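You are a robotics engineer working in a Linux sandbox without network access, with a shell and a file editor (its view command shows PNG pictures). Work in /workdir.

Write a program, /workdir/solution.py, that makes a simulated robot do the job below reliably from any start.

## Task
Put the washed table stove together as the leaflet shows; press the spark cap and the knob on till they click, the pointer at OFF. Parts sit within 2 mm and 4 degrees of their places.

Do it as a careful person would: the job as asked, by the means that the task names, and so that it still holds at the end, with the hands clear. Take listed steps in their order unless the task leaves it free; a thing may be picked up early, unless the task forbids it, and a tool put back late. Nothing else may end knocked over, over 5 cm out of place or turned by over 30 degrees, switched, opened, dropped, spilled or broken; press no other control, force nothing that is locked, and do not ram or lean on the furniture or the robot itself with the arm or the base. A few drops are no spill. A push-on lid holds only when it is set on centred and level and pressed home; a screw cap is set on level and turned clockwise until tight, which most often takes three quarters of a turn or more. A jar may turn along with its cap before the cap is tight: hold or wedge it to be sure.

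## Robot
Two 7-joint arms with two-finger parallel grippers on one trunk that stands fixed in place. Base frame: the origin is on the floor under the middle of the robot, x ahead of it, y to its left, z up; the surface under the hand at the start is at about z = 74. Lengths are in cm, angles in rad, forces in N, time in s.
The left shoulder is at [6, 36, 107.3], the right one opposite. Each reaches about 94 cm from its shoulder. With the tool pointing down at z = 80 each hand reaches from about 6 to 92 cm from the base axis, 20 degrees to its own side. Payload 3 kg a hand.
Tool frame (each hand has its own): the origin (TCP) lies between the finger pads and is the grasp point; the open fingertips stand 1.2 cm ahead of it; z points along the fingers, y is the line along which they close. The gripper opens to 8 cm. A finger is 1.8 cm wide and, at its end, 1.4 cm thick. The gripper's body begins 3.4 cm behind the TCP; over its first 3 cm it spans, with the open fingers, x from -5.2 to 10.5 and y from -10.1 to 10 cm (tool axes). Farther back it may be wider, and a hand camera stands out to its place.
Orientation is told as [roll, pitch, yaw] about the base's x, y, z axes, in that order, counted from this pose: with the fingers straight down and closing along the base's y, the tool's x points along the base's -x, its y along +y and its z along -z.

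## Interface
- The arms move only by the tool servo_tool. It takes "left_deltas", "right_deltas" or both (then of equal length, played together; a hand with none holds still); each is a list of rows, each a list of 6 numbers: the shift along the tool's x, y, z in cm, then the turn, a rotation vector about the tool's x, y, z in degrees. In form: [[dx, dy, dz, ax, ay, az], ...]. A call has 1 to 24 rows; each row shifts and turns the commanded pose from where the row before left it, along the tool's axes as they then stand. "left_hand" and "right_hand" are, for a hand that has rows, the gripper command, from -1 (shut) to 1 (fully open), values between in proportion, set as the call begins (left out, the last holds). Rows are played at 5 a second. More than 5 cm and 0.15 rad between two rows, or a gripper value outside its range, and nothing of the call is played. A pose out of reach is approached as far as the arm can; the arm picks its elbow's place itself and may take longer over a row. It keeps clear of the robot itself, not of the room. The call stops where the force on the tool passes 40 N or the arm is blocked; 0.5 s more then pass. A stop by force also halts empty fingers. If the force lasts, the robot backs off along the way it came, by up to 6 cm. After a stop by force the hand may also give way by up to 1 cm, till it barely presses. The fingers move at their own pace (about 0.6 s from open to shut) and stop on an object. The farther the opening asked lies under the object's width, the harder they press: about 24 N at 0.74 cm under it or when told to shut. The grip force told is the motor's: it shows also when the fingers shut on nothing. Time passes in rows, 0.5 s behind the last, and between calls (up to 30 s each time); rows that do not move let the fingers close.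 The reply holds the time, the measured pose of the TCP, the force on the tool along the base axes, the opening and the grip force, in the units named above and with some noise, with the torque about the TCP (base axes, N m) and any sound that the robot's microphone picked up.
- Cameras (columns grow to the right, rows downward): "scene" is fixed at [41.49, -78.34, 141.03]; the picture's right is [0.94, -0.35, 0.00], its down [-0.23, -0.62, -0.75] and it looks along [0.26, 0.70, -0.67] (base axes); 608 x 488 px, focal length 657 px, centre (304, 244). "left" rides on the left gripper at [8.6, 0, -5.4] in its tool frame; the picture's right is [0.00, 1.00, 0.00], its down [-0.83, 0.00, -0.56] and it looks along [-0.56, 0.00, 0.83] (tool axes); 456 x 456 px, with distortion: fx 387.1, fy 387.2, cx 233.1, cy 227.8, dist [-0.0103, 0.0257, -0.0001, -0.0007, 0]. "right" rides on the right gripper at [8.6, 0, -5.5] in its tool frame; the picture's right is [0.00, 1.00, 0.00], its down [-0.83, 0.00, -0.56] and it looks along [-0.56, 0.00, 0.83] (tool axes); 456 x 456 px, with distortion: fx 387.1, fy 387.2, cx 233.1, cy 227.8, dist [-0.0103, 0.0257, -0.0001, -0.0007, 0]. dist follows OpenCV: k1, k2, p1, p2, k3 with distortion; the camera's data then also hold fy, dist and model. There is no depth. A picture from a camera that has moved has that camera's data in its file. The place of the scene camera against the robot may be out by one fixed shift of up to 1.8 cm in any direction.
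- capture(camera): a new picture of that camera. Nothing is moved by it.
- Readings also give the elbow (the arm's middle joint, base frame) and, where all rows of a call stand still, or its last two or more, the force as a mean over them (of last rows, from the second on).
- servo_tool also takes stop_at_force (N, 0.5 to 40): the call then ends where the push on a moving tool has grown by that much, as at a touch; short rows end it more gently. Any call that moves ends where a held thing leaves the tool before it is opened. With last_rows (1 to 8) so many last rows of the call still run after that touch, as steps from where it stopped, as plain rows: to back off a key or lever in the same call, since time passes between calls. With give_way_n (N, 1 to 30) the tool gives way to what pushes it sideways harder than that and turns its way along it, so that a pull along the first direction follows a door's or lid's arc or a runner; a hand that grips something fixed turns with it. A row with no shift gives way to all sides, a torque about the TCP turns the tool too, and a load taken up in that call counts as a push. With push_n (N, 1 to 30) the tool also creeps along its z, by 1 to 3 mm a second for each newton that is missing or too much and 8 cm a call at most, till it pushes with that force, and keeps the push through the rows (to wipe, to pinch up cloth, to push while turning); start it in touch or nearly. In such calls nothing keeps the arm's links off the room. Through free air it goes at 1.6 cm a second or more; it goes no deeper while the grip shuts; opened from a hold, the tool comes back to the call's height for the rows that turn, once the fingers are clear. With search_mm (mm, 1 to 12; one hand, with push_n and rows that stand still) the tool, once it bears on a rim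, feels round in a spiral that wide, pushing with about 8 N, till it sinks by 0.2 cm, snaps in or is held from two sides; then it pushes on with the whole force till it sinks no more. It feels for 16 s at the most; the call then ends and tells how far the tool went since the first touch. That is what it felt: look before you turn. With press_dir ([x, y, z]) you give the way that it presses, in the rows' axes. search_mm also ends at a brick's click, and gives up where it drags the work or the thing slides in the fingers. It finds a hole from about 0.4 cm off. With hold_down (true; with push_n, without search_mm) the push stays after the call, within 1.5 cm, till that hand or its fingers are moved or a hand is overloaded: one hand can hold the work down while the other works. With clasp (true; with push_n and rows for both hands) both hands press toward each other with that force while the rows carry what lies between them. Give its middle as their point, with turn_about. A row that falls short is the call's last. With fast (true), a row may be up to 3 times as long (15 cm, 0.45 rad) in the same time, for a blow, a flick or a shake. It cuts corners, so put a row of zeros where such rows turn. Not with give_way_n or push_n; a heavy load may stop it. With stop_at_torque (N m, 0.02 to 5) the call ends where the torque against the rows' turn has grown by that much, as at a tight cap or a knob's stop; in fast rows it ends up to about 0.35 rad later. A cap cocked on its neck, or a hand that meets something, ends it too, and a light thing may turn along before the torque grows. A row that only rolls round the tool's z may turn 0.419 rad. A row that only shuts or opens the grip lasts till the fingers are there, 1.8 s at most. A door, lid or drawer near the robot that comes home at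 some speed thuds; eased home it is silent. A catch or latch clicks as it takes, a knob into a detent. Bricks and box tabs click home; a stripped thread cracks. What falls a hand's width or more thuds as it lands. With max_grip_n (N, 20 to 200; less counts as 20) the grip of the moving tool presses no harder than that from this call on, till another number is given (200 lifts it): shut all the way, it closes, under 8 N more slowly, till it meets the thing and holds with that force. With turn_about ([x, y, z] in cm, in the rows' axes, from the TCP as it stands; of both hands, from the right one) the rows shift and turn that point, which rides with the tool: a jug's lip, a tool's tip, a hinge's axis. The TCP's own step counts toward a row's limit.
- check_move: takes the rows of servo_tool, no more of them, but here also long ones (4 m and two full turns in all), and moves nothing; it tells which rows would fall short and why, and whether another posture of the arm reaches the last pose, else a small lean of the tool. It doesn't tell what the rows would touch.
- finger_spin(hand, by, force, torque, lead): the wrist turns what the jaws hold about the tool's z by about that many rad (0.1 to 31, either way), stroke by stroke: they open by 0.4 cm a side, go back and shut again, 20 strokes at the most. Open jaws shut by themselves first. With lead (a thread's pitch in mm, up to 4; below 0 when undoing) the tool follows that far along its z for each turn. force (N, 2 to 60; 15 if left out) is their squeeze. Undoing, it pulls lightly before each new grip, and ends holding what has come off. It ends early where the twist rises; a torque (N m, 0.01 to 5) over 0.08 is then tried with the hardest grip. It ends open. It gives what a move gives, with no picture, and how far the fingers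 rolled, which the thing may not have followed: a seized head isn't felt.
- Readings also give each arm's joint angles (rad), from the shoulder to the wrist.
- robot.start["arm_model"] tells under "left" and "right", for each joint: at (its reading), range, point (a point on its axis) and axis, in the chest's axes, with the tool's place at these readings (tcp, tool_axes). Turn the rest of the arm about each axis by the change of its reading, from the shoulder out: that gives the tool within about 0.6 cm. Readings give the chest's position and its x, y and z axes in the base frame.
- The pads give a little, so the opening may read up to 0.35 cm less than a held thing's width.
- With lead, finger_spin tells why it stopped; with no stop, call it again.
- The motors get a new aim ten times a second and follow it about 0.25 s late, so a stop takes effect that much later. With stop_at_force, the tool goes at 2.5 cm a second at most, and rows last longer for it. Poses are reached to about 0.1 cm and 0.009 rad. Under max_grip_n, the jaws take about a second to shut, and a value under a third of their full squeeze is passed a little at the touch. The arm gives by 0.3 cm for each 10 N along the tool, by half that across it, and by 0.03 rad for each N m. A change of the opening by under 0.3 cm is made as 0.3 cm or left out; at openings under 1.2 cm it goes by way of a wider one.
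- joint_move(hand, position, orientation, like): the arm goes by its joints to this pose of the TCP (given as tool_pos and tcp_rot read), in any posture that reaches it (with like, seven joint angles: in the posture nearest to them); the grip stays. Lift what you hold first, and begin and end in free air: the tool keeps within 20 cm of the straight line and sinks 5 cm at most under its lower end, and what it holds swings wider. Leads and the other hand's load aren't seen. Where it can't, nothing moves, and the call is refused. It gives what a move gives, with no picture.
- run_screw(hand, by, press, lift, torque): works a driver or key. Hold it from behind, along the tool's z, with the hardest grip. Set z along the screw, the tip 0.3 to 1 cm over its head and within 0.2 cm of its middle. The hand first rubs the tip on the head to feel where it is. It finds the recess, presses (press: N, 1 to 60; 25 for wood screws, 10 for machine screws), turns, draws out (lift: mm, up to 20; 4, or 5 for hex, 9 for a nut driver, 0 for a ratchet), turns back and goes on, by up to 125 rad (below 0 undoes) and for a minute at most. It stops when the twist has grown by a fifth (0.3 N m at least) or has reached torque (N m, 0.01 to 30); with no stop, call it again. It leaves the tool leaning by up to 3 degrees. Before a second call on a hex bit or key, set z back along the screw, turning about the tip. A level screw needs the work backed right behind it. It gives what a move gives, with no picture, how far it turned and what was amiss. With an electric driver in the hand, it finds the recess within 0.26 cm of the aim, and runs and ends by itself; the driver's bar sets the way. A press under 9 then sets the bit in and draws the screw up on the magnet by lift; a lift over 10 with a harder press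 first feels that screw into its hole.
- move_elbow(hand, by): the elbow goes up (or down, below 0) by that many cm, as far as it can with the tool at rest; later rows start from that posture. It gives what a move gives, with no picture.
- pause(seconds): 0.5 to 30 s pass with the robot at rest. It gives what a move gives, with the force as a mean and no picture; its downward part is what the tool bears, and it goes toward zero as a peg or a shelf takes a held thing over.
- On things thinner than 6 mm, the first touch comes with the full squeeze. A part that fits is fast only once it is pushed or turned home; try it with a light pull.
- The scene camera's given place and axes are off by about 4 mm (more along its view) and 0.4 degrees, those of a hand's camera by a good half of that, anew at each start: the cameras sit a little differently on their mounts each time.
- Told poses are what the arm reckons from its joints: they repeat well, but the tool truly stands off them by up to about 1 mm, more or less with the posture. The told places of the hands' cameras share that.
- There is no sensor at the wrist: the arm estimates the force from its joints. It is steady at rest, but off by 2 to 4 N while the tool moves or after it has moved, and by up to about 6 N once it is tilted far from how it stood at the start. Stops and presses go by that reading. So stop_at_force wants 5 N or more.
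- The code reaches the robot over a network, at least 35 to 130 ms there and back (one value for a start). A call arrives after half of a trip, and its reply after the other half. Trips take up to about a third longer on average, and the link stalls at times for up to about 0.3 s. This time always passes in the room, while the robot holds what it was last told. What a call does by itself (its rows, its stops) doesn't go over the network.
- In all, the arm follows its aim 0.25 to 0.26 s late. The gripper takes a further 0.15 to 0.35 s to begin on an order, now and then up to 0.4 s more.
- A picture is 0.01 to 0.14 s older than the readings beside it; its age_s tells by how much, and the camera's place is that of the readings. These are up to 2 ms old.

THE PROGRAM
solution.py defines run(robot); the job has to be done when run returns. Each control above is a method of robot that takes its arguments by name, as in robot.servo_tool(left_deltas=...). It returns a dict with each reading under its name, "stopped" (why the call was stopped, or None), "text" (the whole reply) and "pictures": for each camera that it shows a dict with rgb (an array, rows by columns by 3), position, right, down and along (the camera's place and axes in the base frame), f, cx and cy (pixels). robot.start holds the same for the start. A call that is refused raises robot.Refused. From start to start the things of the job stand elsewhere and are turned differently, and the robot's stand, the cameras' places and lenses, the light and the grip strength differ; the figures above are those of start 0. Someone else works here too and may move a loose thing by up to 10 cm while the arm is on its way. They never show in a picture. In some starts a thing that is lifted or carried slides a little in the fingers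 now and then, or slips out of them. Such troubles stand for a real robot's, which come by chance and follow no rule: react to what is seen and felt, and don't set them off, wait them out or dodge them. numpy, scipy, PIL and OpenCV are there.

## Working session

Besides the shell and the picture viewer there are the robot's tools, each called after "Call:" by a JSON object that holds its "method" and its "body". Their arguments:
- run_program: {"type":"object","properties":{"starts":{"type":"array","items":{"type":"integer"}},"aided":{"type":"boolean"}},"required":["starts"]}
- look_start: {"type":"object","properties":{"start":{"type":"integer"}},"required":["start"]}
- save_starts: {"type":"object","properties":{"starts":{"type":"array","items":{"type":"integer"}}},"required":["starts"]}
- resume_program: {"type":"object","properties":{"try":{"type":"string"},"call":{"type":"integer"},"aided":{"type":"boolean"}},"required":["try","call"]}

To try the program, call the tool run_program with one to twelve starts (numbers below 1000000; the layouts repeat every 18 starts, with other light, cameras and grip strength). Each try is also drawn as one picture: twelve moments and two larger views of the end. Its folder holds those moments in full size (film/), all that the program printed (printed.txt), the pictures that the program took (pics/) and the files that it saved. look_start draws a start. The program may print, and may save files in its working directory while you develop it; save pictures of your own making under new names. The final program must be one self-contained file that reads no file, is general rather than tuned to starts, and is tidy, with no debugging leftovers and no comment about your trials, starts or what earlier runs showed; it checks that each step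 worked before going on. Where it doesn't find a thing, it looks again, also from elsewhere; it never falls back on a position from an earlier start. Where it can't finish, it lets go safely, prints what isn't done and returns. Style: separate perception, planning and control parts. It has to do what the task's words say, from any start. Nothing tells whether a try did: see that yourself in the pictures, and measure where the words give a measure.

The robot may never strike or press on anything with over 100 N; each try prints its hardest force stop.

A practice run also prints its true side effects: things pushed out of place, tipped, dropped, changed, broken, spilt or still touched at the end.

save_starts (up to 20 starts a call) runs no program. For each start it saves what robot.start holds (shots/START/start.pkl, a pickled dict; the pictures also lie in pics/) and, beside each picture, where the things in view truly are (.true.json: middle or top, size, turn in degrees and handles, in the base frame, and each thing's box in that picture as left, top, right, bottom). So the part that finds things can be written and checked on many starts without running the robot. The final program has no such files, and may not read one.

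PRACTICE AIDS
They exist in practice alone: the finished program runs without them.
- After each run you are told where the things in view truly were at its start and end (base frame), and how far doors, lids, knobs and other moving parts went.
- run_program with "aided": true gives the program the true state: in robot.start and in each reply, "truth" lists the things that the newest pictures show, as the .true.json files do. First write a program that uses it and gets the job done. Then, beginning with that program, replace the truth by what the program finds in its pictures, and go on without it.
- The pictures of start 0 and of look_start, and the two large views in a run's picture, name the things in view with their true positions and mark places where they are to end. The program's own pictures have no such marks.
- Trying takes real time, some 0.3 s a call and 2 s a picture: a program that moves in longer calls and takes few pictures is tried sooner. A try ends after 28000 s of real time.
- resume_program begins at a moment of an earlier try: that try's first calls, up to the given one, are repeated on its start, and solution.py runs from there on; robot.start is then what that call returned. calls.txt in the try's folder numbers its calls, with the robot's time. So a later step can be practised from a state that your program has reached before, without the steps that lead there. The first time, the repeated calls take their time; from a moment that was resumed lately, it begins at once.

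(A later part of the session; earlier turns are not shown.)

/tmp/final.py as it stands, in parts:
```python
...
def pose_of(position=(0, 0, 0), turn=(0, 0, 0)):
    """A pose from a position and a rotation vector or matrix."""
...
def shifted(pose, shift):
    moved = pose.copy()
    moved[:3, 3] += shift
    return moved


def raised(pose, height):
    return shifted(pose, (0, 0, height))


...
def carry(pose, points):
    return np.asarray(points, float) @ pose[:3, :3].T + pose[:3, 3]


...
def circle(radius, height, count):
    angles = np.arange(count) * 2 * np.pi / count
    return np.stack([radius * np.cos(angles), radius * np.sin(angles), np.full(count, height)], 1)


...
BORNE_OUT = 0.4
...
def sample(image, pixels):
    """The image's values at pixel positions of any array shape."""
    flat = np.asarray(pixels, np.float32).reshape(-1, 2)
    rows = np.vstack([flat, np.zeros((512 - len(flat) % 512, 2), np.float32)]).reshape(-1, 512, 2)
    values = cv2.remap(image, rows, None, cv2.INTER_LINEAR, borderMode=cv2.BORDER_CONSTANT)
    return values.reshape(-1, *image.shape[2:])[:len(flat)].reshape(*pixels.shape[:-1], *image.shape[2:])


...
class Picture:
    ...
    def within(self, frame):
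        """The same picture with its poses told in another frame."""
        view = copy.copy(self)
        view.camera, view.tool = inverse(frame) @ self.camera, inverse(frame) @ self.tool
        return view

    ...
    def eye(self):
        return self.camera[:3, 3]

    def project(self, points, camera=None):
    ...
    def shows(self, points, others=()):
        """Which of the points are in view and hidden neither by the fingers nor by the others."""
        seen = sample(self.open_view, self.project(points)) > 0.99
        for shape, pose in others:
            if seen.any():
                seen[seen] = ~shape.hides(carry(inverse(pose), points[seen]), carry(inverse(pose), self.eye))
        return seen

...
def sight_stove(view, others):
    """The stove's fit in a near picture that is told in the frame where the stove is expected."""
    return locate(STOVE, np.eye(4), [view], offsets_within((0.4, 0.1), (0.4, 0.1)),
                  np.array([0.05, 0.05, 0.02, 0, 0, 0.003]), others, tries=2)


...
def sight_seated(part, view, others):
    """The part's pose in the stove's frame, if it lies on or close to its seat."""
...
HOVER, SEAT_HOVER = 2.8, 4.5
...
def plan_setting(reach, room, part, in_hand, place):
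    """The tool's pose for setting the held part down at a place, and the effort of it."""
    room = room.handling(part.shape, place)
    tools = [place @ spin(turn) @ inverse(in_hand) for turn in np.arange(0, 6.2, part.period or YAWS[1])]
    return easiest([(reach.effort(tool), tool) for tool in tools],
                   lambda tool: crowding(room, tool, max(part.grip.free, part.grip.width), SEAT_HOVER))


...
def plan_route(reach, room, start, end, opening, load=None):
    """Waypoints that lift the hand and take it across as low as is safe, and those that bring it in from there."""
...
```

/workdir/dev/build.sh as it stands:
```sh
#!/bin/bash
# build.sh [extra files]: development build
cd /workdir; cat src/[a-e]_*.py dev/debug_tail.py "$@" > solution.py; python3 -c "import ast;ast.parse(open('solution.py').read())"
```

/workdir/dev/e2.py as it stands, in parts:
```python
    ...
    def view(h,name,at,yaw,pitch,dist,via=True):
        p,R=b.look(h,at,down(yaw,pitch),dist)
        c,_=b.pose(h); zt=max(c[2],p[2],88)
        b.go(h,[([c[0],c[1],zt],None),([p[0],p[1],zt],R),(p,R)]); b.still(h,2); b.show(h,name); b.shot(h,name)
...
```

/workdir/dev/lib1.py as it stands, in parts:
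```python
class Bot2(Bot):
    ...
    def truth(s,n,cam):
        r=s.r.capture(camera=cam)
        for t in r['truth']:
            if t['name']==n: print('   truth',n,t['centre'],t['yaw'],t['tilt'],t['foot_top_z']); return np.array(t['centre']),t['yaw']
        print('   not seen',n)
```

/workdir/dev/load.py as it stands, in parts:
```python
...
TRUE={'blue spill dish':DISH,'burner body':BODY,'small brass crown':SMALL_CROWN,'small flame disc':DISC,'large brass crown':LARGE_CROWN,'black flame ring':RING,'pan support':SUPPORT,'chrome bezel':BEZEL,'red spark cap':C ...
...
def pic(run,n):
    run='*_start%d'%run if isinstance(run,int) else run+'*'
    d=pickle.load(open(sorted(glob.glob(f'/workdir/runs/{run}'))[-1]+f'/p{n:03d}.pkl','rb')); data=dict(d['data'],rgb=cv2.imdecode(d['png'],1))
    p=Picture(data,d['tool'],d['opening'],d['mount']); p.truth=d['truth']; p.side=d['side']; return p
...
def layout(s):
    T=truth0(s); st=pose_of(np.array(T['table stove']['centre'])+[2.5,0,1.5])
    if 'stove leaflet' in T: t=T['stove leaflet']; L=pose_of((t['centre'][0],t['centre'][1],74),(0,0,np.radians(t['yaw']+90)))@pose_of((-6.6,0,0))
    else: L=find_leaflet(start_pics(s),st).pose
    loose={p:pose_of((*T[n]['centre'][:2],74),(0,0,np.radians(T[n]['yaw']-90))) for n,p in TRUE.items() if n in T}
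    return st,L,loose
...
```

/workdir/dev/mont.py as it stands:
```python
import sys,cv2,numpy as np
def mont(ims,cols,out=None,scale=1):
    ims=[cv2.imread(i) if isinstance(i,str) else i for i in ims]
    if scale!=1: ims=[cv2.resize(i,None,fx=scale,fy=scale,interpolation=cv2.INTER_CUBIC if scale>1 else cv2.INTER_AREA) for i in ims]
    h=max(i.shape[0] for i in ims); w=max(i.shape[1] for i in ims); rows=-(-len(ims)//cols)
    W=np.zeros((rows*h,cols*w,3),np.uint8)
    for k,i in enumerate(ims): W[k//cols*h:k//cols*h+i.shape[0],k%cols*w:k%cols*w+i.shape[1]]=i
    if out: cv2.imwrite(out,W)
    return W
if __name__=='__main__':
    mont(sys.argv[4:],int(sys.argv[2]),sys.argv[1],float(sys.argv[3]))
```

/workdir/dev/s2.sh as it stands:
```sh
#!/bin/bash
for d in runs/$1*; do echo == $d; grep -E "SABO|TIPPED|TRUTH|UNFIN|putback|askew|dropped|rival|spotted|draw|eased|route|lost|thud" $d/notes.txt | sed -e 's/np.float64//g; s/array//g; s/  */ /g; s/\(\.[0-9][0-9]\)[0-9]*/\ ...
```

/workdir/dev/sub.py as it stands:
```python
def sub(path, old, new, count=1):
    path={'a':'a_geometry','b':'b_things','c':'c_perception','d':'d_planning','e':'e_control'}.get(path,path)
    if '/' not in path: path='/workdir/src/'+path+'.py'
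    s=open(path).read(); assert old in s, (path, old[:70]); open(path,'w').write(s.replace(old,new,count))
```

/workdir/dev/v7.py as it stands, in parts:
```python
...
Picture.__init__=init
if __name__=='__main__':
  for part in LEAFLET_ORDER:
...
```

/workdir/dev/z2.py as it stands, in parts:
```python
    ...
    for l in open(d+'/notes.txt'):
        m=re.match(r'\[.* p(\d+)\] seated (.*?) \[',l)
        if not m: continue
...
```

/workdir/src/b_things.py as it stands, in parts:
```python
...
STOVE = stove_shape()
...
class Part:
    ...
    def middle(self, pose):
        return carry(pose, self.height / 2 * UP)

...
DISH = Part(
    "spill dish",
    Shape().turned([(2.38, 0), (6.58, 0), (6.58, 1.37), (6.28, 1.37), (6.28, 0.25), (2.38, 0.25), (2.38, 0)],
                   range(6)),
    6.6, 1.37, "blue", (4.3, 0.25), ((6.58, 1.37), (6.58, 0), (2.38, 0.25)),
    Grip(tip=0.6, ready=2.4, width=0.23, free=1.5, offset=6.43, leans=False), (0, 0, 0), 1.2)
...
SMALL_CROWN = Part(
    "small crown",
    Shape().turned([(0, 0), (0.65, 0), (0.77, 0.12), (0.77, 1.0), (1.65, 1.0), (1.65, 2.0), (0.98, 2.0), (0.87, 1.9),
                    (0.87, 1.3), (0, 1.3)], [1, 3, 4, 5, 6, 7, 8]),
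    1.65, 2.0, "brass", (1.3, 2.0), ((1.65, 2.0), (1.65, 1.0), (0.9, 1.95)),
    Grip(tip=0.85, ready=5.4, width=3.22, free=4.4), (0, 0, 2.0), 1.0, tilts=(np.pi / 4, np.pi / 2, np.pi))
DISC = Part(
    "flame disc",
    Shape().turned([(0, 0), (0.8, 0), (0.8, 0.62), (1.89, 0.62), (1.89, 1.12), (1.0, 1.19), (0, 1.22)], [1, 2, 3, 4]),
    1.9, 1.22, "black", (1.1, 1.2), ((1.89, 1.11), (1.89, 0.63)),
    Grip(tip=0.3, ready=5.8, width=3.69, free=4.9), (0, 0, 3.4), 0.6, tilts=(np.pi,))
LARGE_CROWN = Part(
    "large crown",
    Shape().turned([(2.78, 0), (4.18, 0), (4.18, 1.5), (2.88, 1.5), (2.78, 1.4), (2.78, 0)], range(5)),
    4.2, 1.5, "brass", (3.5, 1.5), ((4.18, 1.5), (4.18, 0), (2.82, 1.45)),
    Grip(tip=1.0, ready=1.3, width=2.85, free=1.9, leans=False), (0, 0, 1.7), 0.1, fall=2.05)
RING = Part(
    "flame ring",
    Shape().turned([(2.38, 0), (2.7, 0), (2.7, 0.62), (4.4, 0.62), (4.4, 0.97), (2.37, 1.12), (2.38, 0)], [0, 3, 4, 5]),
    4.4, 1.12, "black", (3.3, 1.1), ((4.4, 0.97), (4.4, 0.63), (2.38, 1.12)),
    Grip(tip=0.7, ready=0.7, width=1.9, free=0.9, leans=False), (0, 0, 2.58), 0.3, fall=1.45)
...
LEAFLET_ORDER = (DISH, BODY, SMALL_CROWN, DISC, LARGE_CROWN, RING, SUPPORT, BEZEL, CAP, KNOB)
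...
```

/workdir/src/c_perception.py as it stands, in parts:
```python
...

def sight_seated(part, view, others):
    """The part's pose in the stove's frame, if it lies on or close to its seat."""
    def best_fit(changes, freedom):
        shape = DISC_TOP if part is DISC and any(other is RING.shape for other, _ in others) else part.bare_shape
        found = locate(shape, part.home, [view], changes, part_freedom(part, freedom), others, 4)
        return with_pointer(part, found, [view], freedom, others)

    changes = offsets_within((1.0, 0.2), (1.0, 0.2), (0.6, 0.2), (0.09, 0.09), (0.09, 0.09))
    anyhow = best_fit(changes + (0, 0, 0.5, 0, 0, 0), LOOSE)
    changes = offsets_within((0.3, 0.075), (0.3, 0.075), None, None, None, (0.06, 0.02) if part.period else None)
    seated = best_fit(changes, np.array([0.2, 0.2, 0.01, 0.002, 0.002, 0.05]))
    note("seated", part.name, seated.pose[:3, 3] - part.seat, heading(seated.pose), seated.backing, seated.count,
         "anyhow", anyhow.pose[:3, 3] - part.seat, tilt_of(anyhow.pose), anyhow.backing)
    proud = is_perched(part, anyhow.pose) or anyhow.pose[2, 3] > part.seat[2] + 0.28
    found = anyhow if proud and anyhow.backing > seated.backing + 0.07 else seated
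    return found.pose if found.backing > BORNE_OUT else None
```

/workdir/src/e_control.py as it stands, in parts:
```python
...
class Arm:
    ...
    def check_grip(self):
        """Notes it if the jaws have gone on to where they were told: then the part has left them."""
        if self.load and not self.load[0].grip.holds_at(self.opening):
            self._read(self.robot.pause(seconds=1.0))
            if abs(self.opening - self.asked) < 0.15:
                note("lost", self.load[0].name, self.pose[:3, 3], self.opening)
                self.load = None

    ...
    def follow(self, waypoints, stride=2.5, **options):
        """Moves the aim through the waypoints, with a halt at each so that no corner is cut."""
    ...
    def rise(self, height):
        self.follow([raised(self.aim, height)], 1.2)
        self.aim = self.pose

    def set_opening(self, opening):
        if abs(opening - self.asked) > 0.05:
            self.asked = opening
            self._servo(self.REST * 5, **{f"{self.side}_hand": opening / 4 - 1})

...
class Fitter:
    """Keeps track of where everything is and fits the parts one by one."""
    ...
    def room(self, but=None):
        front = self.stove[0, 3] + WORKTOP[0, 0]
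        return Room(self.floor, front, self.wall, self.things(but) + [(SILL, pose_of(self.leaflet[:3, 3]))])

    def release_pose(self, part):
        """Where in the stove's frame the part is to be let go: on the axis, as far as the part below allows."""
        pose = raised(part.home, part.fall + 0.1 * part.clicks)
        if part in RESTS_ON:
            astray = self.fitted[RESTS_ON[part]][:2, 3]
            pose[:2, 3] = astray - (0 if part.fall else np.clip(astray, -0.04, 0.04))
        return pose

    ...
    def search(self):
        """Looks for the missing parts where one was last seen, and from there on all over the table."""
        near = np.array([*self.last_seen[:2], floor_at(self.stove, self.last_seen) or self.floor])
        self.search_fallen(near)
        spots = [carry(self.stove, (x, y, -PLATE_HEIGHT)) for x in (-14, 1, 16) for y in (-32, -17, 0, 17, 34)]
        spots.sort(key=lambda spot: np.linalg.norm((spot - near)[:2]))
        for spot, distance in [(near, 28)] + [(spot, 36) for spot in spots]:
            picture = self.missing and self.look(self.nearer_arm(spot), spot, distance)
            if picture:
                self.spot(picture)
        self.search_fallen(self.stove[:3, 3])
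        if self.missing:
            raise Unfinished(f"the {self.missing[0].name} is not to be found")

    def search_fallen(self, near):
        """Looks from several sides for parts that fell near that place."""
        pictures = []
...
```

```bash
cd /workdir && grep -n "large crown\|flame ring\|lost\|reply\|flame disc" runs/034_start212/notes.txt | sed -e 's/np.float64//g; s/array//g; s/  */ /g; s/\(\.[0-9][0-9]\)[0-9]*/\1/g' | cut -c1-175 | sed -n 8,48p
```

```text
51:[210s c121 p32] seated flame disc [-0.06 -0.14 -0.00] 0.0 0.87 66 anyhow [-0.01 -0.14 -0.05 ] 0.00 0.87
52:[210s c121 p32] faults flame disc set()
53:[210s c121 p32] faults large crown {'not fitted'}
54:[210s c121 p32] plan large crown right (([0., 0., 0.]), (0.0))
55:[231s c127 p33] standing large crown [ 51.19 -23.66 74.09] 0.0 0.76 219
56:[241s c131 p33] grip large crown [ 0.00 0.04 -0.04] 2.86
57:[242s c133 p34] held large crown [0.01 0.04 2.15] [ 0.00 0.00 -0. ] 0.82 154 slid [0.01 0.04 2.15] [ 0.00 0.00 -0. ] 0.82
58:[247s c135 p35] held large crown [0.02 0.05 2.14] [-0.00 0.00 0. ] 0.72 154 slid [0.02 0.05 2.14] [-0.00 0.00 0. ] 0.72
60:[253s c140 p35] set large crown True [-0.00 -0.01 0.01] [-0.00 -0.00 -0.00]
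62:[256s c143 p36] seated large crown [ 0.03 -0.08 0.00] 0.0 0.72 216 anyhow [ 0.02 -0.07 0.01] 0.00 0.71
63:[256s c143 p36] faults large crown set()
64:[256s c143 p36] faults flame ring {'not fitted'}
65:[256s c143 p36] plan flame ring left (([0., 0., 0.]), (0.0))
66:[278s c149 p37] standing flame ring [58.62 36.59 74.08 ] 0.0 0.87 154
67:[288s c153 p37] grip flame ring [0.02 0.01 0.08 ] 2.05
68:[289s c155 p38] held flame ring [ 0.03 -0.05 1.98] [ 0.00 -0.00 0. ] 0.86 110 slid [ 0.03 -0.05 1.98] [ 0.00 -0.00 -0. ] 0.86
69:[296s c158 p39] lost flame ring [66.12 5.93 88.16] 3.48
71:[296s c159 p40] seated flame ring [-0.22 0.36 0.00] 0.0 0.43 144 anyhow [-0.19 0.36 0.06] 0.08 0.43
72:[296s c159 p40] seated flame disc [-0.06 -0.15 -0.00] 0.0 0.93 46 anyhow [-0.05 -0.15 -0.01] 0.00 0.92
73:[296s c159 p40] faults flame ring {'off centre'}
74:[311s c171 p40] eased flame ring [ 0.22 -0.36 -0. ] [ 0.23 -0.27 -0.55]
76:[313s c173 p41] seated flame ring [ 0.2 0.34 -0.00] 0.0 0.31 145 anyhow [ 0.20 0.37 -0.10] 0.01 0.43
77:[313s c173 p41] seated flame disc [-0.03 -0.11 -0.00] 0.0 0.92 46 anyhow [-0.03 -0.14 -0.02] 0.00 0.91
79:[318s c176 p42] seated flame ring [0.05 0.24 0.00] 0.0 0.34 151 anyhow [-0.38 0.41 0.28] 0.09 0.48
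80:[318s c176 p42] seated flame disc [-0.06 -0.15 -0. ] 0.0 0.91 46 anyhow [-0.05 -0.15 -0.01] 0.00 0.91
81:[318s c176 p42] faults flame ring {'off centre', 'perched'}
82:[333s c186 p42] eased flame ring [ 0.45 -0.48 -0. ] [ 0.43 -0.54 -0.67]
84:[334s c188 p43] seated flame ring [-0.23 0.36 0.00] 0.0 0.42 144 anyhow [-0.34 0.39 0.05] 0.01 0.44
85:[334s c188 p43] seated flame disc [-0.06 -0.15 -0.00] 0.0 0.94 46 anyhow [-0.05 -0.15 -0.02] 0.00 0.94
86:[334s c188 p43] faults flame ring {'off centre'}
87:[347s c198 p43] eased flame ring [ 0.23 -0.36 -0. ] [ 0.23 -0.40 -0.58]
89:[349s c200 p44] seated flame ring [-0.33 0.20 0.00] 0.0 0.42 146 anyhow [ 0.26 0.28 -0.30] 0.08 0.47
90:[349s c200 p44] seated flame disc [ 0.05 -0.15 -0.00] -0.0 0.88 46 anyhow [ 0.05 -0.17 -0.02] 0.00 0.88
91:[349s c200 p44] faults flame ring {'off centre'}
92:[359s c208 p44] eased flame ring [ 0.33 -0.20 -0. ] [ 0.27 -0.19 -0.60]
94:[361s c210 p45] seated flame ring [-0.35 -0.16 0.00] 0.0 0.34 145 anyhow [-0.42 -0.01 -0.05] 0.01 0.44
95:[361s c210 p45] seated flame disc [ 0.03 -0.16 -0.00] 0.0 0.8 46 anyhow [-0.03 -0.10 0.08] 0.01 0.78
97:[365s c213 p46] seated flame ring [0.12 0.19 0. ] 0.0 0.38 151 anyhow [-0.14 0.28 0.05] 0.1 0.45
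98:[365s c213 p46] seated flame disc [ 0.03 -0.18 -0.00] 0.0 0.87 46 anyhow [-0.00 -0.17 0.04] 0.01 0.87
99:[365s c213 p46] faults flame ring {'off centre', 'perched'}
100:[382s c225 p46] eased flame ring [ 0.18 -0.37 -0. ] [ 0.13 -0.47 -0.64]
```

```bash
cd /workdir && python3 dev/s1.py 034 | sed -e 's/np.float64//g; s/array//g; s/\(\.[0-9][0-9]\)[0-9]*/\1/g' | awk '/== 034_start213/{p=1} p' | grep -v "last seen\|faults\|eased\|held spill" | cut -c1-150; cat dev/y9.py
```

```text
== 034_start213 The stove is put together.
== 034_start214 The stove is put together.
   [89s c45 p16] spotted spark cap [46.66 10.77 74.87] True
   [251s c130 p33] standing large crown [ 51.29 -27.65 74.07] 0.0 0.01 243
   [256s c133 p34] spotted large crown [ 61.33 -29.51 74.82] True
   [479s c252 p55] draw knob right (([0., 0., 0.]), (-0.78)) [-8. 0. 0.]
   moved large brass crown [ 52.5 -26.7  74.7] [ 61.3 -29.5  74.7] call 129
   moved stove knob [ 86.1 -29.   75.1] [ 78.3 -28.9  75.1] call 263
== 034_start215 The stove is put together.
   [93s c44 p16] standing spill dish [ 72.32 -10.03 74.06] 0.0 0.06 165
   [98s c47 p17] spotted spill dish [69.24 -6.87 74.75 ] True
   [342s c187 p45] stove [-0.01 -0.03 0.00] 0.00 0.41 86
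   [495s c262 p57] set knob False [0.02 0.04 0.92] [-0.00 0.00 -0.00]
   [506s c272 p59] stove [-0.02 -0.03 0.00] -0.00 0.39 101
   moved blue spill dish [ 73.5 -10.6  74.7] [69.2 -6.9 74.7] call 42
== 034_start216 The stove is put together.
   [86s c43 p16] spotted spark cap [52.54 1.19 74.85] True
   [265s c141 p36] seated large crown [-0.02 0.02 0.00] -0.0 0.30 207 anyhow [-0.40 -0.01 0.25] 0.07 0.78
   [464s c249 p53] set spark cap False [ 0.01 -0.01 0.60] [-0.00 0.00 0.00]
   [472s c256 p54] set spark cap False [ 0.00 -0.02 0.60] [0.00 0. 0.00]
   [524s c285 p58] standing knob [ 83.68 -38.27 74.05] 1.91 -0.18 111
   [529s c288 p59] spotted knob [ 80.09 -32.03 75.13 ] True
   moved stove knob [ 83.7 -39.4  75.1] [ 80.5 -32.8  75.1] call 284
== 034_start217 The stove is put together.
   [359s c198 p42] seated flame ring [0.03 0.02 0.00] -0.0 0.44 146 anyhow [ 0.13 0.01 -0.04] 0.00 0.81
== 034_start218 The stove is put together.
   [269s c148 p35] seated large crown [-0.20 -0.23 0.00] -0.0 0.20 208 anyhow [0.24 0.93 0.28] 0.08 0.87
   [286s c161 p36] seated large crown [ 0.21 0.30 -0. ] 0.0 0.20 212 anyhow [0.13 0.64 0.25] 0.07 0.90
   [300s c173 p37] seated large crown [-0.03 0.00 -0.00] 0.0 0.22 203 anyhow [0.10 0.50 0.26] 0.07 0.91
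   [312s c184 p38] seated large crown [0.16 0.40 0.00] -0.0 0.40 218 anyhow [0.05 0.35 0.25] 0.06 0.90
   [521s c300 p56] held spark cap [-0.05 -0.00 1.72] [-0.00 0.00 0. ] 0.75 50 slid [ 0.04 -0.01 1.63] [-0.00 -0.00 0. ] 0.88
   [587s c336 p62] set knob False [ 0.01 -0.02 0.93] [-0. 0.00 0.00]
== 034_start219 The stove is put together.
   [109s c58 p18] set spill dish True [0.10 0.05 0.05] [ 0.00 -0.00 -0.00]
   [165s c86 p24] standing small crown [69.50 22.44 74.00] 0.0 0.01 155
   [171s c89 p25] spotted small crown [79.15 19.65 75.00] True
   moved small brass crown [70.1 23.6 75. ] [79.  19.7 75. ] call 85
== 034_start220 The stove is put together.
   [219s c117 p30] held flame disc [ 0.20 -0.05 1.56] [-0.00 -0.00 0. ] 0.31 44 slid [ 0.15 -0.04 2.12] [-0.00 -0.01 0. ] 0.89
   [226s c123 p31] reply left [71. 0.97 85.53] [0.5, 0.2, 0.7] 0.0 stopped in row 1 (left hand): the held thing left the tool; the commanded pose is n
   [227s c124 p31] lost flame disc [70.99 0.97 85.52] 0.0
   [227s c124 p31] set flame disc False [0.00 0.00 0.90] [-0.00 -0. 0.00]
   [390s c213 p45] set pan support True [-0.02 -0.09 0.02] [ 0.00 -0.00 -0.00]
   [533s c282 p57] reply right [ 74.45 -23.41 86.46] [1.3, 0.7, 0.0] 0.0 stopped in row 10 (right hand): the held thing left the tool; the commanded p
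   [535s c283 p57] lost knob [ 74.45 -23.41 86.46] 0.0
   [535s c283 p57] route failed right True [ 74.45 -23.41 86.46] [59.11 -4.11 86.37] [0.39, 0.71, -0.25, 1.59, 0.21, 0.87, -1.11]
== 034_start221 The stove is put together.
   [101s c51 p17] reply right [ 62.67 -16.65 85.36] [0.7, 0.3, -0.2] 0.0 stopped in row 4 (right hand): the held thing left the tool; the commanded po
   [103s c52 p17] lost spill dish [ 62.67 -16.65 85.33] 0.0
   [103s c52 p17] route failed right True [ 62.67 -16.65 85.33] [60.98 4.6 85.29 ] [0.19, 0.46, 0.13, 2.03, -0.10, 0.64, 0.39]
   [181s c94 p27] held burner body [0.07 0.06 3.44] [0.00 0.02 0. ] 0.23 266 slid [0.02 0.06 3.66] [ 0.00 -0.00 -0. ] 0.82
   [476s c250 p55] reply left [55.46 35.46 85.74] [1.5, -2.7, -0.7] 0.0 stopped in row 8 (left hand): the held thing left the tool; the commanded pose
   [478s c251 p55] lost spark cap [55.49 35.5 85.7 ] 0.0
   [478s c251 p55] route failed left True [55.49 35.5 85.7 ] [48.87 16.83 85.65] [-0.60, 0.27, 0.58, 2.41, -0.31, 0.52, 0.00]
   [515s c270 p59] putback spark cap [56.65 38.57 75.64] (([ 0.50, -0.13, 0. ]), (1.30)) [-0.04 0.01 0.05]
   [607s c320 p68] reply right [ 71.49 -22.19 85.06] [0.4, 0.7, -0.7] 0.0 stopped in row 4 (right hand): the held thing left the tool; the commanded p
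   [608s c321 p68] lost knob [ 71.5 -22.18 85.06] 0.0
   [608s c321 p68] route failed right True [ 71.5 -22.18 85.06] [49.27 5.80 86.25] [0.21, 0.64, -0.01, 1.73, 0.01, 0.76, -0.60]
   [660s c350 p75] stove [-0.02 0.01 -0.00] -0.00 0.37 66
== 034_start222 The stove is put together.
   [89s c44 p16] spotted spark cap [46.52 0.69 74.87] True
   [152s c79 p23] set burner body False [ 0.03 -0.02 0.71] [ 0.00 -0.00 0.00]
   [317s c165 p38] standing flame ring [53.43 27.45 74.07] 0.0 0.01 168
   [322s c168 p39] spotted flame ring [59.93 29.19 74.63] True
   [430s c224 p49] reply right [ 56.07 -11.02 84.8 ] [1.0, -0.5, -0.1] 1.97 stopped in row 17 (right hand): the held thing left the tool; the commande
   [432s c225 p49] lost bezel [ 56.07 -11.03 84.79] 0.0
   [432s c225 p49] route failed right True [ 56.07 -11.03 84.79] [54.26 -4.19 84.79] [0.48, 0.38, -0.02, 2.18, 0.02, 0.57, 0.01]
   [574s c299 p64] held knob [-0.02 -0.05 1.85] [0.00 0.00 0.01 ] 0.44 95 slid [-0.02 -0.05 1.86] [0.00 0.01 0.01] 0.44
   [582s c305 p65] stove [-0.07 -0.04 -0.00] 0.0 0.43 85
   [632s c338 p70] unwind right [ 38.15 -45.05 102.13] [2.21, 0.75, -2.49, 2.77, 0.49, 1.07, -0.67]
   moved black flame ring [54.6 28.7 74.5] [60.1 29.1 74.5] call 164
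== 034_start223 The stove is put together.
   [213s c111 p28] reply left [67.08 42.47 78.07] [1.0, -0.4, -1.6] 0.0 stopped in row 3 (left hand): the held thing left the tool; the commanded pose
   [214s c112 p28] lost flame disc [67.08 42.48 78.07] 0.0
   [584s c302 p61] stove [-0.32 -0.16 -0. ] -0.00 0.40 28
from load import *
ims=[]
for run in sys.argv[1:]:
    run,*n=run.split(':'); d=glob.glob(f'/workdir/runs/{run}')[0]
    n=int(n[0]) if n else len(glob.glob(d+'/p*.pkl'))-2
    ims.append(draw(pic(run,n),[],440))
while len(ims)%3: ims.append(ims[0]*0)
cv2.imwrite('m1.png',np.vstack([np.hstack(ims[i:i+3]) for i in range(0,len(ims),3)]))
```

```bash
cd /workdir && cat > dev/q1.py <<'E'
"""seat check with the part present and absent"""
from load import *
import builtins
from multiprocessing import Pool
log=[]
def note(*w): log.append(w)
def hues(part,pose,view,others):
    pts=carry(pose,part.shape.skin); own=sample(view.tones,view.project(pts[view.shows(pts,[(part.shape,pose),*others])]))
    if len(own)<6: return (np.nan,)*3
    r,g,b=own.T; return np.median(g-b),np.median(r-g),np.median(b-r)
def one(d):
    out=[]; seen=set(); name=os.path.basename(d)
    for l in open(d+'/notes.txt'):
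        m=re.match(r'\[.* p(\d+)\] seated (.*?) \[',l)
        if not m or m.group(2) in seen: continue
        part=[p for p in LEAFLET_ORDER if p.name==m.group(2)][0]; i=LEAFLET_ORDER.index(part); p=pic(name,int(m.group(1)))
        st=pose_of(np.array(p.truth['table stove']['centre'])+[2.5,0,1.5])
        t=p.truth[[n for n in TRUE if TRUE[n] is part][0]]['centre']
        if np.linalg.norm(np.array(t)-carry(st,part.middle(part.home)))>0.3: continue
        seen.add(part.name)
        on=[(q.shape,q.home) for q in LEAFLET_ORDER[:i+1]]
        f=sight_stove(p.within(st),on); view=p.within(st@f.pose if f.count>=60 else st)
        for q,others,present in ((part,on[:-1],1),(LEAFLET_ORDER[(i+1)%10],on,0)):
            if q is DISH and not present: continue
            others=[(STOVE,np.eye(4))]+others
            pose=sight_seated(q,view,others); w=[x for x in log if x[0]=='seated'][-1]
            out.append((q.name,present,name,int(m.group(1)),pose is not None,w[4],w[-1],w[5],*hues(q,q.home if pose is None else pose,view,others)))
    return out
if __name__=='__main__':
    with Pool(2) as P: R=sum(P.map(one,sorted(glob.glob('/workdir/runs/03[34]*'))),[])
    pickle.dump(R,open('q1.pkl','wb'))
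    for q in LEAFLET_ORDER:
        for pr in (1,0):
            A=np.array([r[4:] for r in R if r[0]==q.name and r[1]==pr],float)
            if len(A): print(f'{q.name:12}',pr,len(A),'accepted',int(A[:,0].sum()),'seated',np.percentile(A[:,1],[0,10,100]),'anyhow',np.percentile(A[:,2],[0,10,100]),'n',A[:,3].min(),'g-b',np.nanmin(A[:,4]).round(2),np.nanmax(A[:,4]).round(2),'r-g',np.nanmin(A[:,5]).round(2),np.nanmax(A[:,5]).round(2))
E
cd dev && time OMP_NUM_THREADS=1 python3 q1.py 2>&1 | grep -v Warn
```

```text
seated spill dish [-0.04 -0.1   0.01] -0.0 0.774 176 anyhow [-0.09 -0.11  0.08] 0.001 0.8
seated spill dish [-0.01 -0.02 -0.  ] 0.0 0.832 167 anyhow [-0.   -0.02 -0.02] 0.004 0.833
seated spill dish [ 0.05 -0.02  0.01] 0.0 0.817 168 anyhow [ 0.04 -0.02  0.02] 0.004 0.826
seated spill dish [-0.08  0.05 -0.  ] -0.0 0.853 167 anyhow [-0.07  0.05 -0.02] 0.002 0.855
multiprocessing.pool.RemoteTraceback: 
"""
Traceback (most recent call last):
  File "/workdir/dev/q1.py", line 26, in one
    pose=sight_seated(q,view,others); w=[x for x in log if x[0]=='seated'][-1]
                                        ~~~~~~~~~~~~~~~~~~~~~~~~~~~~~~~~~~^^^^
IndexError: list index out of range
"""

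The above exception was the direct cause of the following exception:

Traceback (most recent call last):
  File "/workdir/dev/q1.py", line 30, in <module>
    with Pool(2) as P: R=sum(P.map(one,sorted(glob.glob('/workdir/runs/03[34]*'))),[])
                             ~~~~~^^^^^^^^^^^^^^^^^^^^^^^^^^^^^^^^^^^^^^^^^^^^^^^^
IndexError: list index out of range
real	0m1.994s
user	0m3.192s
sys	0m0.154s
```

```bash
cd /workdir/dev && sed -i 's/^def note(\*w): log.append(w)/import load; load.note=lambda *w: log.append(w)/' q1.py && time OMP_NUM_THREADS=1 python3 q1.py 2>&1 | grep -v Warn | tail -30
```

```text
spill dish   1 24 accepted 24 seated [0.7  0.75 0.87] anyhow [0.52 0.7  0.87] n 157.0 g-b -0.52 -0.41 r-g -0.32 -0.12
burner body  1 24 accepted 24 seated [0.64 0.75 0.89] anyhow [0.73 0.79 0.9 ] n 438.0 g-b -0.16 -0.05 r-g -0.15 -0.03
burner body  0 24 accepted 0 seated [0.1 0.1 0.2] anyhow [0.19 0.19 0.28] n 217.0 g-b -0.54 -0.39 r-g -0.34 -0.19
small crown  1 24 accepted 24 seated [0.79 0.81 0.87] anyhow [0.8  0.83 0.87] n 155.0 g-b 0.35 0.78 r-g 0.17 0.28
small crown  0 24 accepted 0 seated [0.15 0.16 0.25] anyhow [0.26 0.27 0.39] n 155.0 g-b -0.14 -0.0 r-g -0.14 -0.01
flame disc   1 24 accepted 24 seated [0.74 0.8  0.92] anyhow [0.79 0.83 0.92] n 65.0 g-b -0.12 -0.0 r-g -0.08 0.02
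flame disc   0 24 accepted 2 seated [0.21 0.23 0.3 ] anyhow [0.24 0.32 0.5 ] n 65.0 g-b 0.18 0.57 r-g 0.1 0.23
large crown  1 24 accepted 24 seated [0.54 0.7  0.89] anyhow [0.7  0.73 0.89] n 202.0 g-b 0.32 0.58 r-g 0.02 0.26
large crown  0 24 accepted 0 seated [0.26 0.27 0.33] anyhow [0.3  0.3  0.36] n 203.0 g-b -0.18 -0.06 r-g -0.13 -0.05
flame ring   1 23 accepted 23 seated [0.65 0.67 0.84] anyhow [0.45 0.66 0.84] n 146.0 g-b -0.17 -0.02 r-g -0.17 0.0
flame ring   0 24 accepted 9 seated [0.27 0.3  0.42] anyhow [0.33 0.35 0.48] n 143.0 g-b -0.03 0.31 r-g -0.03 0.17
pan support  1 23 accepted 23 seated [0.62 0.68 0.77] anyhow [0.68 0.71 0.8 ] n 396.0 g-b -0.07 0.01 r-g -0.05 0.04
pan support  0 23 accepted 0 seated [0.04 0.04 0.08] anyhow [0.08 0.08 0.14] n 407.0 g-b -0.09 0.07 r-g -0.1 0.06
bezel        1 23 accepted 23 seated [0.4  0.65 0.82] anyhow [0.67 0.72 0.84] n 154.0 g-b -0.07 0.03 r-g -0.09 -0.0
bezel        0 23 accepted 0 seated [0. 0. 0.] anyhow [0. 0. 0.] n 0.0 g-b 0.02 0.07 r-g 0.06 0.11
spark cap    1 23 accepted 23 seated [0.77 0.81 0.87] anyhow [0.8  0.82 0.87] n 96.0 g-b -0.05 0.05 r-g 0.72 0.97
spark cap    0 23 accepted 0 seated [0.   0.   0.11] anyhow [0.   0.05 0.36] n 0.0 g-b -0.14 -0.01 r-g -0.3 -0.14
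knob         1 23 accepted 23 seated [0.58 0.58 0.82] anyhow [0.68 0.77 0.9 ] n 107.0 g-b -0.23 -0.03 r-g -0.18 0.01
knob         0 23 accepted 0 seated [0.1  0.1  0.24] anyhow [0.13 0.15 0.31] n 62.0 g-b 0.01 0.15 r-g -0.01 0.13
real	1m32.233s
user	2m58.142s
sys	0m0.774s
```

```bash
cd /workdir/dev && python3 - <<'E'
import re,glob,numpy as np,os,collections
D=collections.defaultdict(list)
for d in sorted(glob.glob('/workdir/runs/03[1-4]*')):
    if d.endswith('034_start212'): continue
    for l in open(d+'/notes.txt'):
        m=re.match(r'\[.* p(\d+)\] seated (.*?) \[(.*)',l)
        if m:
            v=[float(x) for x in re.findall(r'-?\d+\.\d*(?:e-?\d+)?',m.group(3))]
            D[m.group(2)].append((max(v[4],v[-1]),v[4],v[-1],os.path.basename(d),int(m.group(1)),np.round(v[:3],2).tolist(),np.round(v[5:9],2).tolist()))
for k,L in D.items():
    L.sort(); print(k,len(L),'lowest',[round(x[0],2) for x in L[:6]])
    for x in L:
        if x[0]<0.62 or (x[2]>x[1]+0.15 and x[6][2]<0.2 and x[6][3]<0.06): print('    ',x[1:])
E
```

```text
spill dish 29 lowest [0.67, 0.68, 0.7, 0.75, 0.76, 0.76]
burner body 34 lowest [0.15, 0.17, 0.17, 0.18, 0.2, 0.74]
     (0.099, 0.152, '032_start82', 25, [0.2, -0.32, 0.0], [-0.6, 1.04, 1.04, 0.11])
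     (0.115, 0.174, '032_start82', 23, [-0.29, -0.18, 0.0], [1.11, -0.6, 0.78, 0.11])
     (0.121, 0.175, '032_start82', 30, [-0.27, -0.22, 0.0], [0.49, -0.84, 1.08, 0.09])
     (0.109, 0.176, '032_start82', 24, [-0.21, -0.24, 0.0], [1.08, -0.63, 0.68, 0.09])
     (0.136, 0.197, '032_start82', 26, [-0.32, 0.27, -0.0], [-0.4, 1.11, 0.18, 0.14])
small crown 28 lowest [0.8, 0.82, 0.83, 0.83, 0.83, 0.83]
flame disc 106 lowest [0.64, 0.66, 0.68, 0.69, 0.69, 0.7]
large crown 47 lowest [0.69, 0.71, 0.71, 0.73, 0.75, 0.76]
flame ring 80 lowest [0.59, 0.61, 0.62, 0.63, 0.63, 0.64]
     (0.587, 0.594, '033_start203', 60, [-0.08, -0.06, 0.0], [-0.04, -0.06, -0.05, 0.02])
     (0.587, 0.614, '033_start211', 65, [0.1, -0.08, -0.0], [0.13, -0.07, -0.06, 0.0])
     (0.631, 0.795, '034_start217', 41, [0.17, -0.03, -0.0], [0.2, 0.0, -0.06, 0.0])
     (0.445, 0.819, '034_start217', 42, [0.03, 0.03, 0.0], [0.14, 0.02, -0.05, 0.0])
pan support 52 lowest [0.66, 0.67, 0.68, 0.68, 0.69, 0.69]
bezel 26 lowest [0.67, 0.69, 0.71, 0.73, 0.73, 0.74]
spark cap 52 lowest [0.8, 0.8, 0.81, 0.81, 0.81, 0.82]
knob 54 lowest [0.72, 0.73, 0.76, 0.76, 0.77, 0.77]
     (0.706, 0.858, '034_start213', 57, [0.12, -0.01, 0.01], [0.05, 0.04, 0.16, 0.0])
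```

```bash
cd /workdir && cat > dev/p18.py <<'E'
import sys; sys.path.insert(0,'/workdir/dev')
from sub import sub
sub('c','''def sight_seated(part, view, others):
''','''def shows_brass(part, pose, view, others):
    """Whether brass shows where the part's top face would be."""
    face = carry(pose, circle(*part.face, 32))
    _, green, blue = sample(view.tones, view.project(face[view.shows(face, others)])).T
    return np.sum(green - blue > 0.16) > 0.3 * len(green)


def sight_seated(part, view, others):
''')
sub('c','''    found = anyhow if proud and anyhow.backing > seated.backing + 0.07 else seated
    return found.pose if found.backing > BORNE_OUT else None
''','''    found = anyhow if anyhow.backing > seated.backing + (0.07 if proud else 0.15) else seated
    # A bare crown has nearly the outline of the black part that covers it.
    if part in (DISC, RING) and shows_brass(part, found.pose, view, others):
        return None
    return found.pose if max(seated.backing, anyhow.backing) > 0.52 else None
''')
sub('e','''        self.search_fallen(self.stove[:3, 3])
        if self.missing:
''','''        self.search_fallen(self.stove[:3, 3])
        for taken_from in self.cleared[-1:]:
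            for place in np.linspace(self.stove[:3, 3], taken_from[:3, 3], 4)[1:]:
                self.search_fallen(np.array([*place[:2], self.floor]))
        if self.missing:
''')
sub('e','''        """Looks for the missing parts where one was last seen, and from there on all over the table."""
''','''        """Looks for the missing parts where one was last seen, all over the table, and along the last carry."""
''')
E
python3 dev/p18.py && cd dev && cat > q2.py <<'E'
"""share of brass on the top face, present (all logged sightings) and absent"""
from load import *
import load; load.note=lambda *w: None
def share(part,pose,view,others):
    face=carry(pose,circle(*part.face,32)); _,g,b=sample(view.tones,view.project(face[view.shows(face,others)])).T
    return np.mean(g-b>0.16) if len(g) else np.nan, len(g)
R={}
for d in sorted(glob.glob('/workdir/runs/03[1-4]*')+glob.glob('/workdir/runs/027*')):
    name=os.path.basename(d); n=0
    for l in open(d+'/notes.txt'):
        m=re.match(r'\[.* p(\d+)\] seated (.*?) \[(.*)',l)
        if not m: continue
        part=[p for p in LEAFLET_ORDER if p.name==m.group(2)][0]
        if part not in (SMALL_CROWN,DISC,LARGE_CROWN,RING): continue
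        v=[float(x) for x in re.findall(r'-?\d+\.\d*(?:e-?\d+)?',m.group(3))]
        if max(v[4],v[-1])<0.4: continue
        p=pic(name,int(m.group(1))); st=pose_of(np.array(p.truth['table stove']['centre'])+[2.5,0,1.5]); view=p.within(st)
        on={q:q.home for n_,q in TRUE.items() if n_ in p.truth and np.linalg.norm(np.array(p.truth[n_]['centre'])-carry(st,q.middle(q.home)))<1.5}
        q={SMALL_CROWN:DISC,LARGE_CROWN:RING}.get(part,part)
        pose=shifted(q.home,v[5:8] if v[-1]>v[4]+0.07 else v[:3]) if q is part else shifted(q.home,(*np.random.uniform(-.3,.3,2),0))
        R.setdefault((q.name,q in on),[]).append((*share(q,pose,view,[(k.shape,x) for k,x in on.items() if k is not q]),name,m.group(1)))
for k,L in R.items():
    L.sort(); print(k,len(L),[round(x[0],2) for x in L[:5]],[round(x[0],2) for x in L[-5:]],'min n',min(x[1] for x in L),L[-1][2:] if k[1] else L[0][2:])
E
OMP_NUM_THREADS=1 python3 q2.py 2>&1 | tail
```

```text
('flame disc', False) 41 [np.float64(0.56), np.float64(0.59), np.float64(0.59), np.float64(0.59), np.float64(0.59)] [np.float64(1.0), np.float64(1.0), np.float64(1.0), np.float64(1.0), np.float64(1.0)] min n 32 ('033_start202', '27')
('flame disc', True) 200 [np.float64(0.0), np.float64(0.0), np.float64(0.0), np.float64(0.0), np.float64(0.0)] [np.float64(0.0), np.float64(0.0), np.float64(0.0), np.float64(0.0), np.float64(0.0)] min n 32 ('034_start223', '62')
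('flame ring', False) 105 [np.float64(0.56), np.float64(0.72), np.float64(0.72), np.float64(0.72), np.float64(0.75)] [np.float64(1.0), np.float64(1.0), np.float64(1.0), np.float64(1.0), np.float64(1.0)] min n 27 ('027_start56', '37')
('flame ring', True) 141 [np.float64(0.0), np.float64(0.0), np.float64(0.0), np.float64(0.0), np.float64(0.0)] [np.float64(0.0), np.float64(0.0), np.float64(0.0), np.float64(0.0), np.float64(0.0)] min n 26 ('034_start223', '43')
```

```bash
cd /workdir && cat dev/hook_drop.py; echo ----; grep -h " lost " runs/02[2-9]*/notes.txt runs/03[3-4]*/notes.txt | sed -e 's/^\[[^]]*\] //; s/  */ /g; s/\(\.[0-9]\)[0-9]*/\1/g' | sort | awk '{printf "%s | ", $0} END{print ""}' | cut -c1-2500
```

```text
_rng = None
_put0 = Fitter.put_on_seat
def _put(self, arm, part):
    global _rng
    if _rng is None: _rng = np.random.default_rng(int(abs(self.stove[0, 3]) * 1e5) % 9973)
    if part not in _DROPS or not arm.load: return _put0(self, arm, part)
    _DROPS.remove(part)
    tool, _ = plan_setting(arm.reach, self.room(), part, arm.load[1], self.stove @ self.release_pose(part))
    way = unit((arm.pose - tool)[:3, 3] * (1, 1, 0)) * _rng.uniform(1.5, 10)
    end = shifted(tool, way + (0, 0, SEAT_HOVER))
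    while self.room().gap(end, arm.opening, arm.load) < 1.3: end = raised(end, 0.5)
    self.travel(arm, end)
    note("SABOTAGE release", part.name, way)
    if arm.load:
        arm.set_opening(part.grip.free); arm.load = None
    return False
Fitter.put_on_seat = _put
_DROPS = list(LEAFLET_ORDER)
_search0 = Fitter.search
def _search(self):
    before = self.missing; t = _time.process_time()
    try: _search0(self)
    finally:
        for part in before:
            T = [t for n, t in _state['truth'].items() if n.split()[-1] == part.name.split()[-1] and ('small' in n) == (part in (SMALL_CROWN, DISC))]
            note("TRUTH", part.name, T and (T[0]['centre'], T[0].get('tilt')), 'got', part in self.loose and (part.middle(self.loose[part]), round(np.degrees(tilt_of(self.loose[part])))), round(_time.process_time() - t, 1))
Fitter.search = _search
_fit_part1 = Fitter.fit_part
def _fit_part2(self, part):
    try: _fit_part1(self, part)
    except Unfinished as e:
        note("UNFINISHED", e); raise
Fitter.fit_part = _fit_part2
----
lost bezel [ 56.0 -11.0 84.7] 0.0 | lost bezel [ 67.7 -31.3 84.8] 0.0 | lost bezel [53.3 -2.6 84.8] 0.0 | lost bezel [53.9 -9.8 84.7] 0.0 | lost flame disc [48.1 21.2 78.6] 0.0 | lost flame disc [60.4 26.0 78.0] 0.0 | lost flame disc [67.0 42.4 78.0] 0.0 | lost flame disc [70.9 0.9 85.5] 0.0 | lost flame ring [66.1 5.9 88.1] 3.4 | lost knob [ 56.4 -12.8 86.3 ] 0.0 | lost knob [ 57.4 -16.8 86.2] 0.0 | lost knob [ 64.4 -23.9 86.2] 0.0 | lost knob [ 71.5 -22.1 85.0] 0.0 | lost knob [ 74.4 -23.4 86.4] 0.0 | lost small crown [ 56.9 -26.1 76.5] 0.0 | lost small crown [59.9 16.4 87.7] 0.0 | lost small crown [61.5 17.4 85.6] 0.0 | lost small crown [63.4 19.7 87.6] 0.0 | lost small crown [65.9 13.5 87.2] 0.0 | lost small crown [66.1 13.7 78.5] 0.0 | lost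 small crown [70.1 23.4 78.5] 0.0 | lost small crown [70.3 19.1 87.6] 0.0 | lost spark cap [55.4 35.5 85.7 ] 0.0 | lost spill dish [ 62.6 -16.6 85.3] 0.0 | lost spill dish [ 62.6 -16.7 78.2] 0.0 | 
```

```bash
cd /workdir && python3 - <<'E'
old=open('dev/hook_drop.py').read()
tail=old[old.index('_search0 = Fitter.search'):]
open('dev/hook_slip.py','w').write('''

_rng = None
_put0 = Fitter.put_on_seat
def _put(self, arm, part):
    global _rng
    if _rng is None: _rng = np.random.default_rng(int(abs(self.stove[0, 3]) * 1e5) % 9973)
    if part not in _DROPS or not arm.load: return _put0(self, arm, part)
    _DROPS.remove(part)
    if _rng.uniform() > (0.8 if part.grip.inside else 0.5): return _put0(self, arm, part)
    tool, _ = plan_setting(arm.reach, self.room(), part, arm.load[1], self.stove @ self.release_pose(part))
    end = raised(tool, SEAT_HOVER - part.fall)
    way = plan_route(arm.reach, self.room(), arm.aim, end, arm.opening, arm.load)
    if not way: return _put0(self, arm, part)
    steps = arm.reach.steps(*way[0][-2:], 0.5); share = _rng.uniform(0.15, 1)
    arm.follow(way[0][:-1] + [steps[int(share * len(steps))]])
    note("SABOTAGE release", part.name, share, arm.pose[:3, 3] - self.stove[:3, 3])
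    if arm.load:
        load, arm.load = arm.load, None
        arm.set_opening(part.grip.free); arm.rise(1.0); arm.set_opening(part.grip.hold); arm.load = load
        if part.grip.inside: arm.follow([raised(way[0][-1], 1.0)]); arm.follow(way[1], 1.0, **arm.GUARD)
        arm.check_grip()
    return False
Fitter.put_on_seat = _put
_DROPS = list(LEAFLET_ORDER)
'''+tail)
E
bash dev/build.sh dev/hook_slip.py && echo ok
```

```text
ok
```

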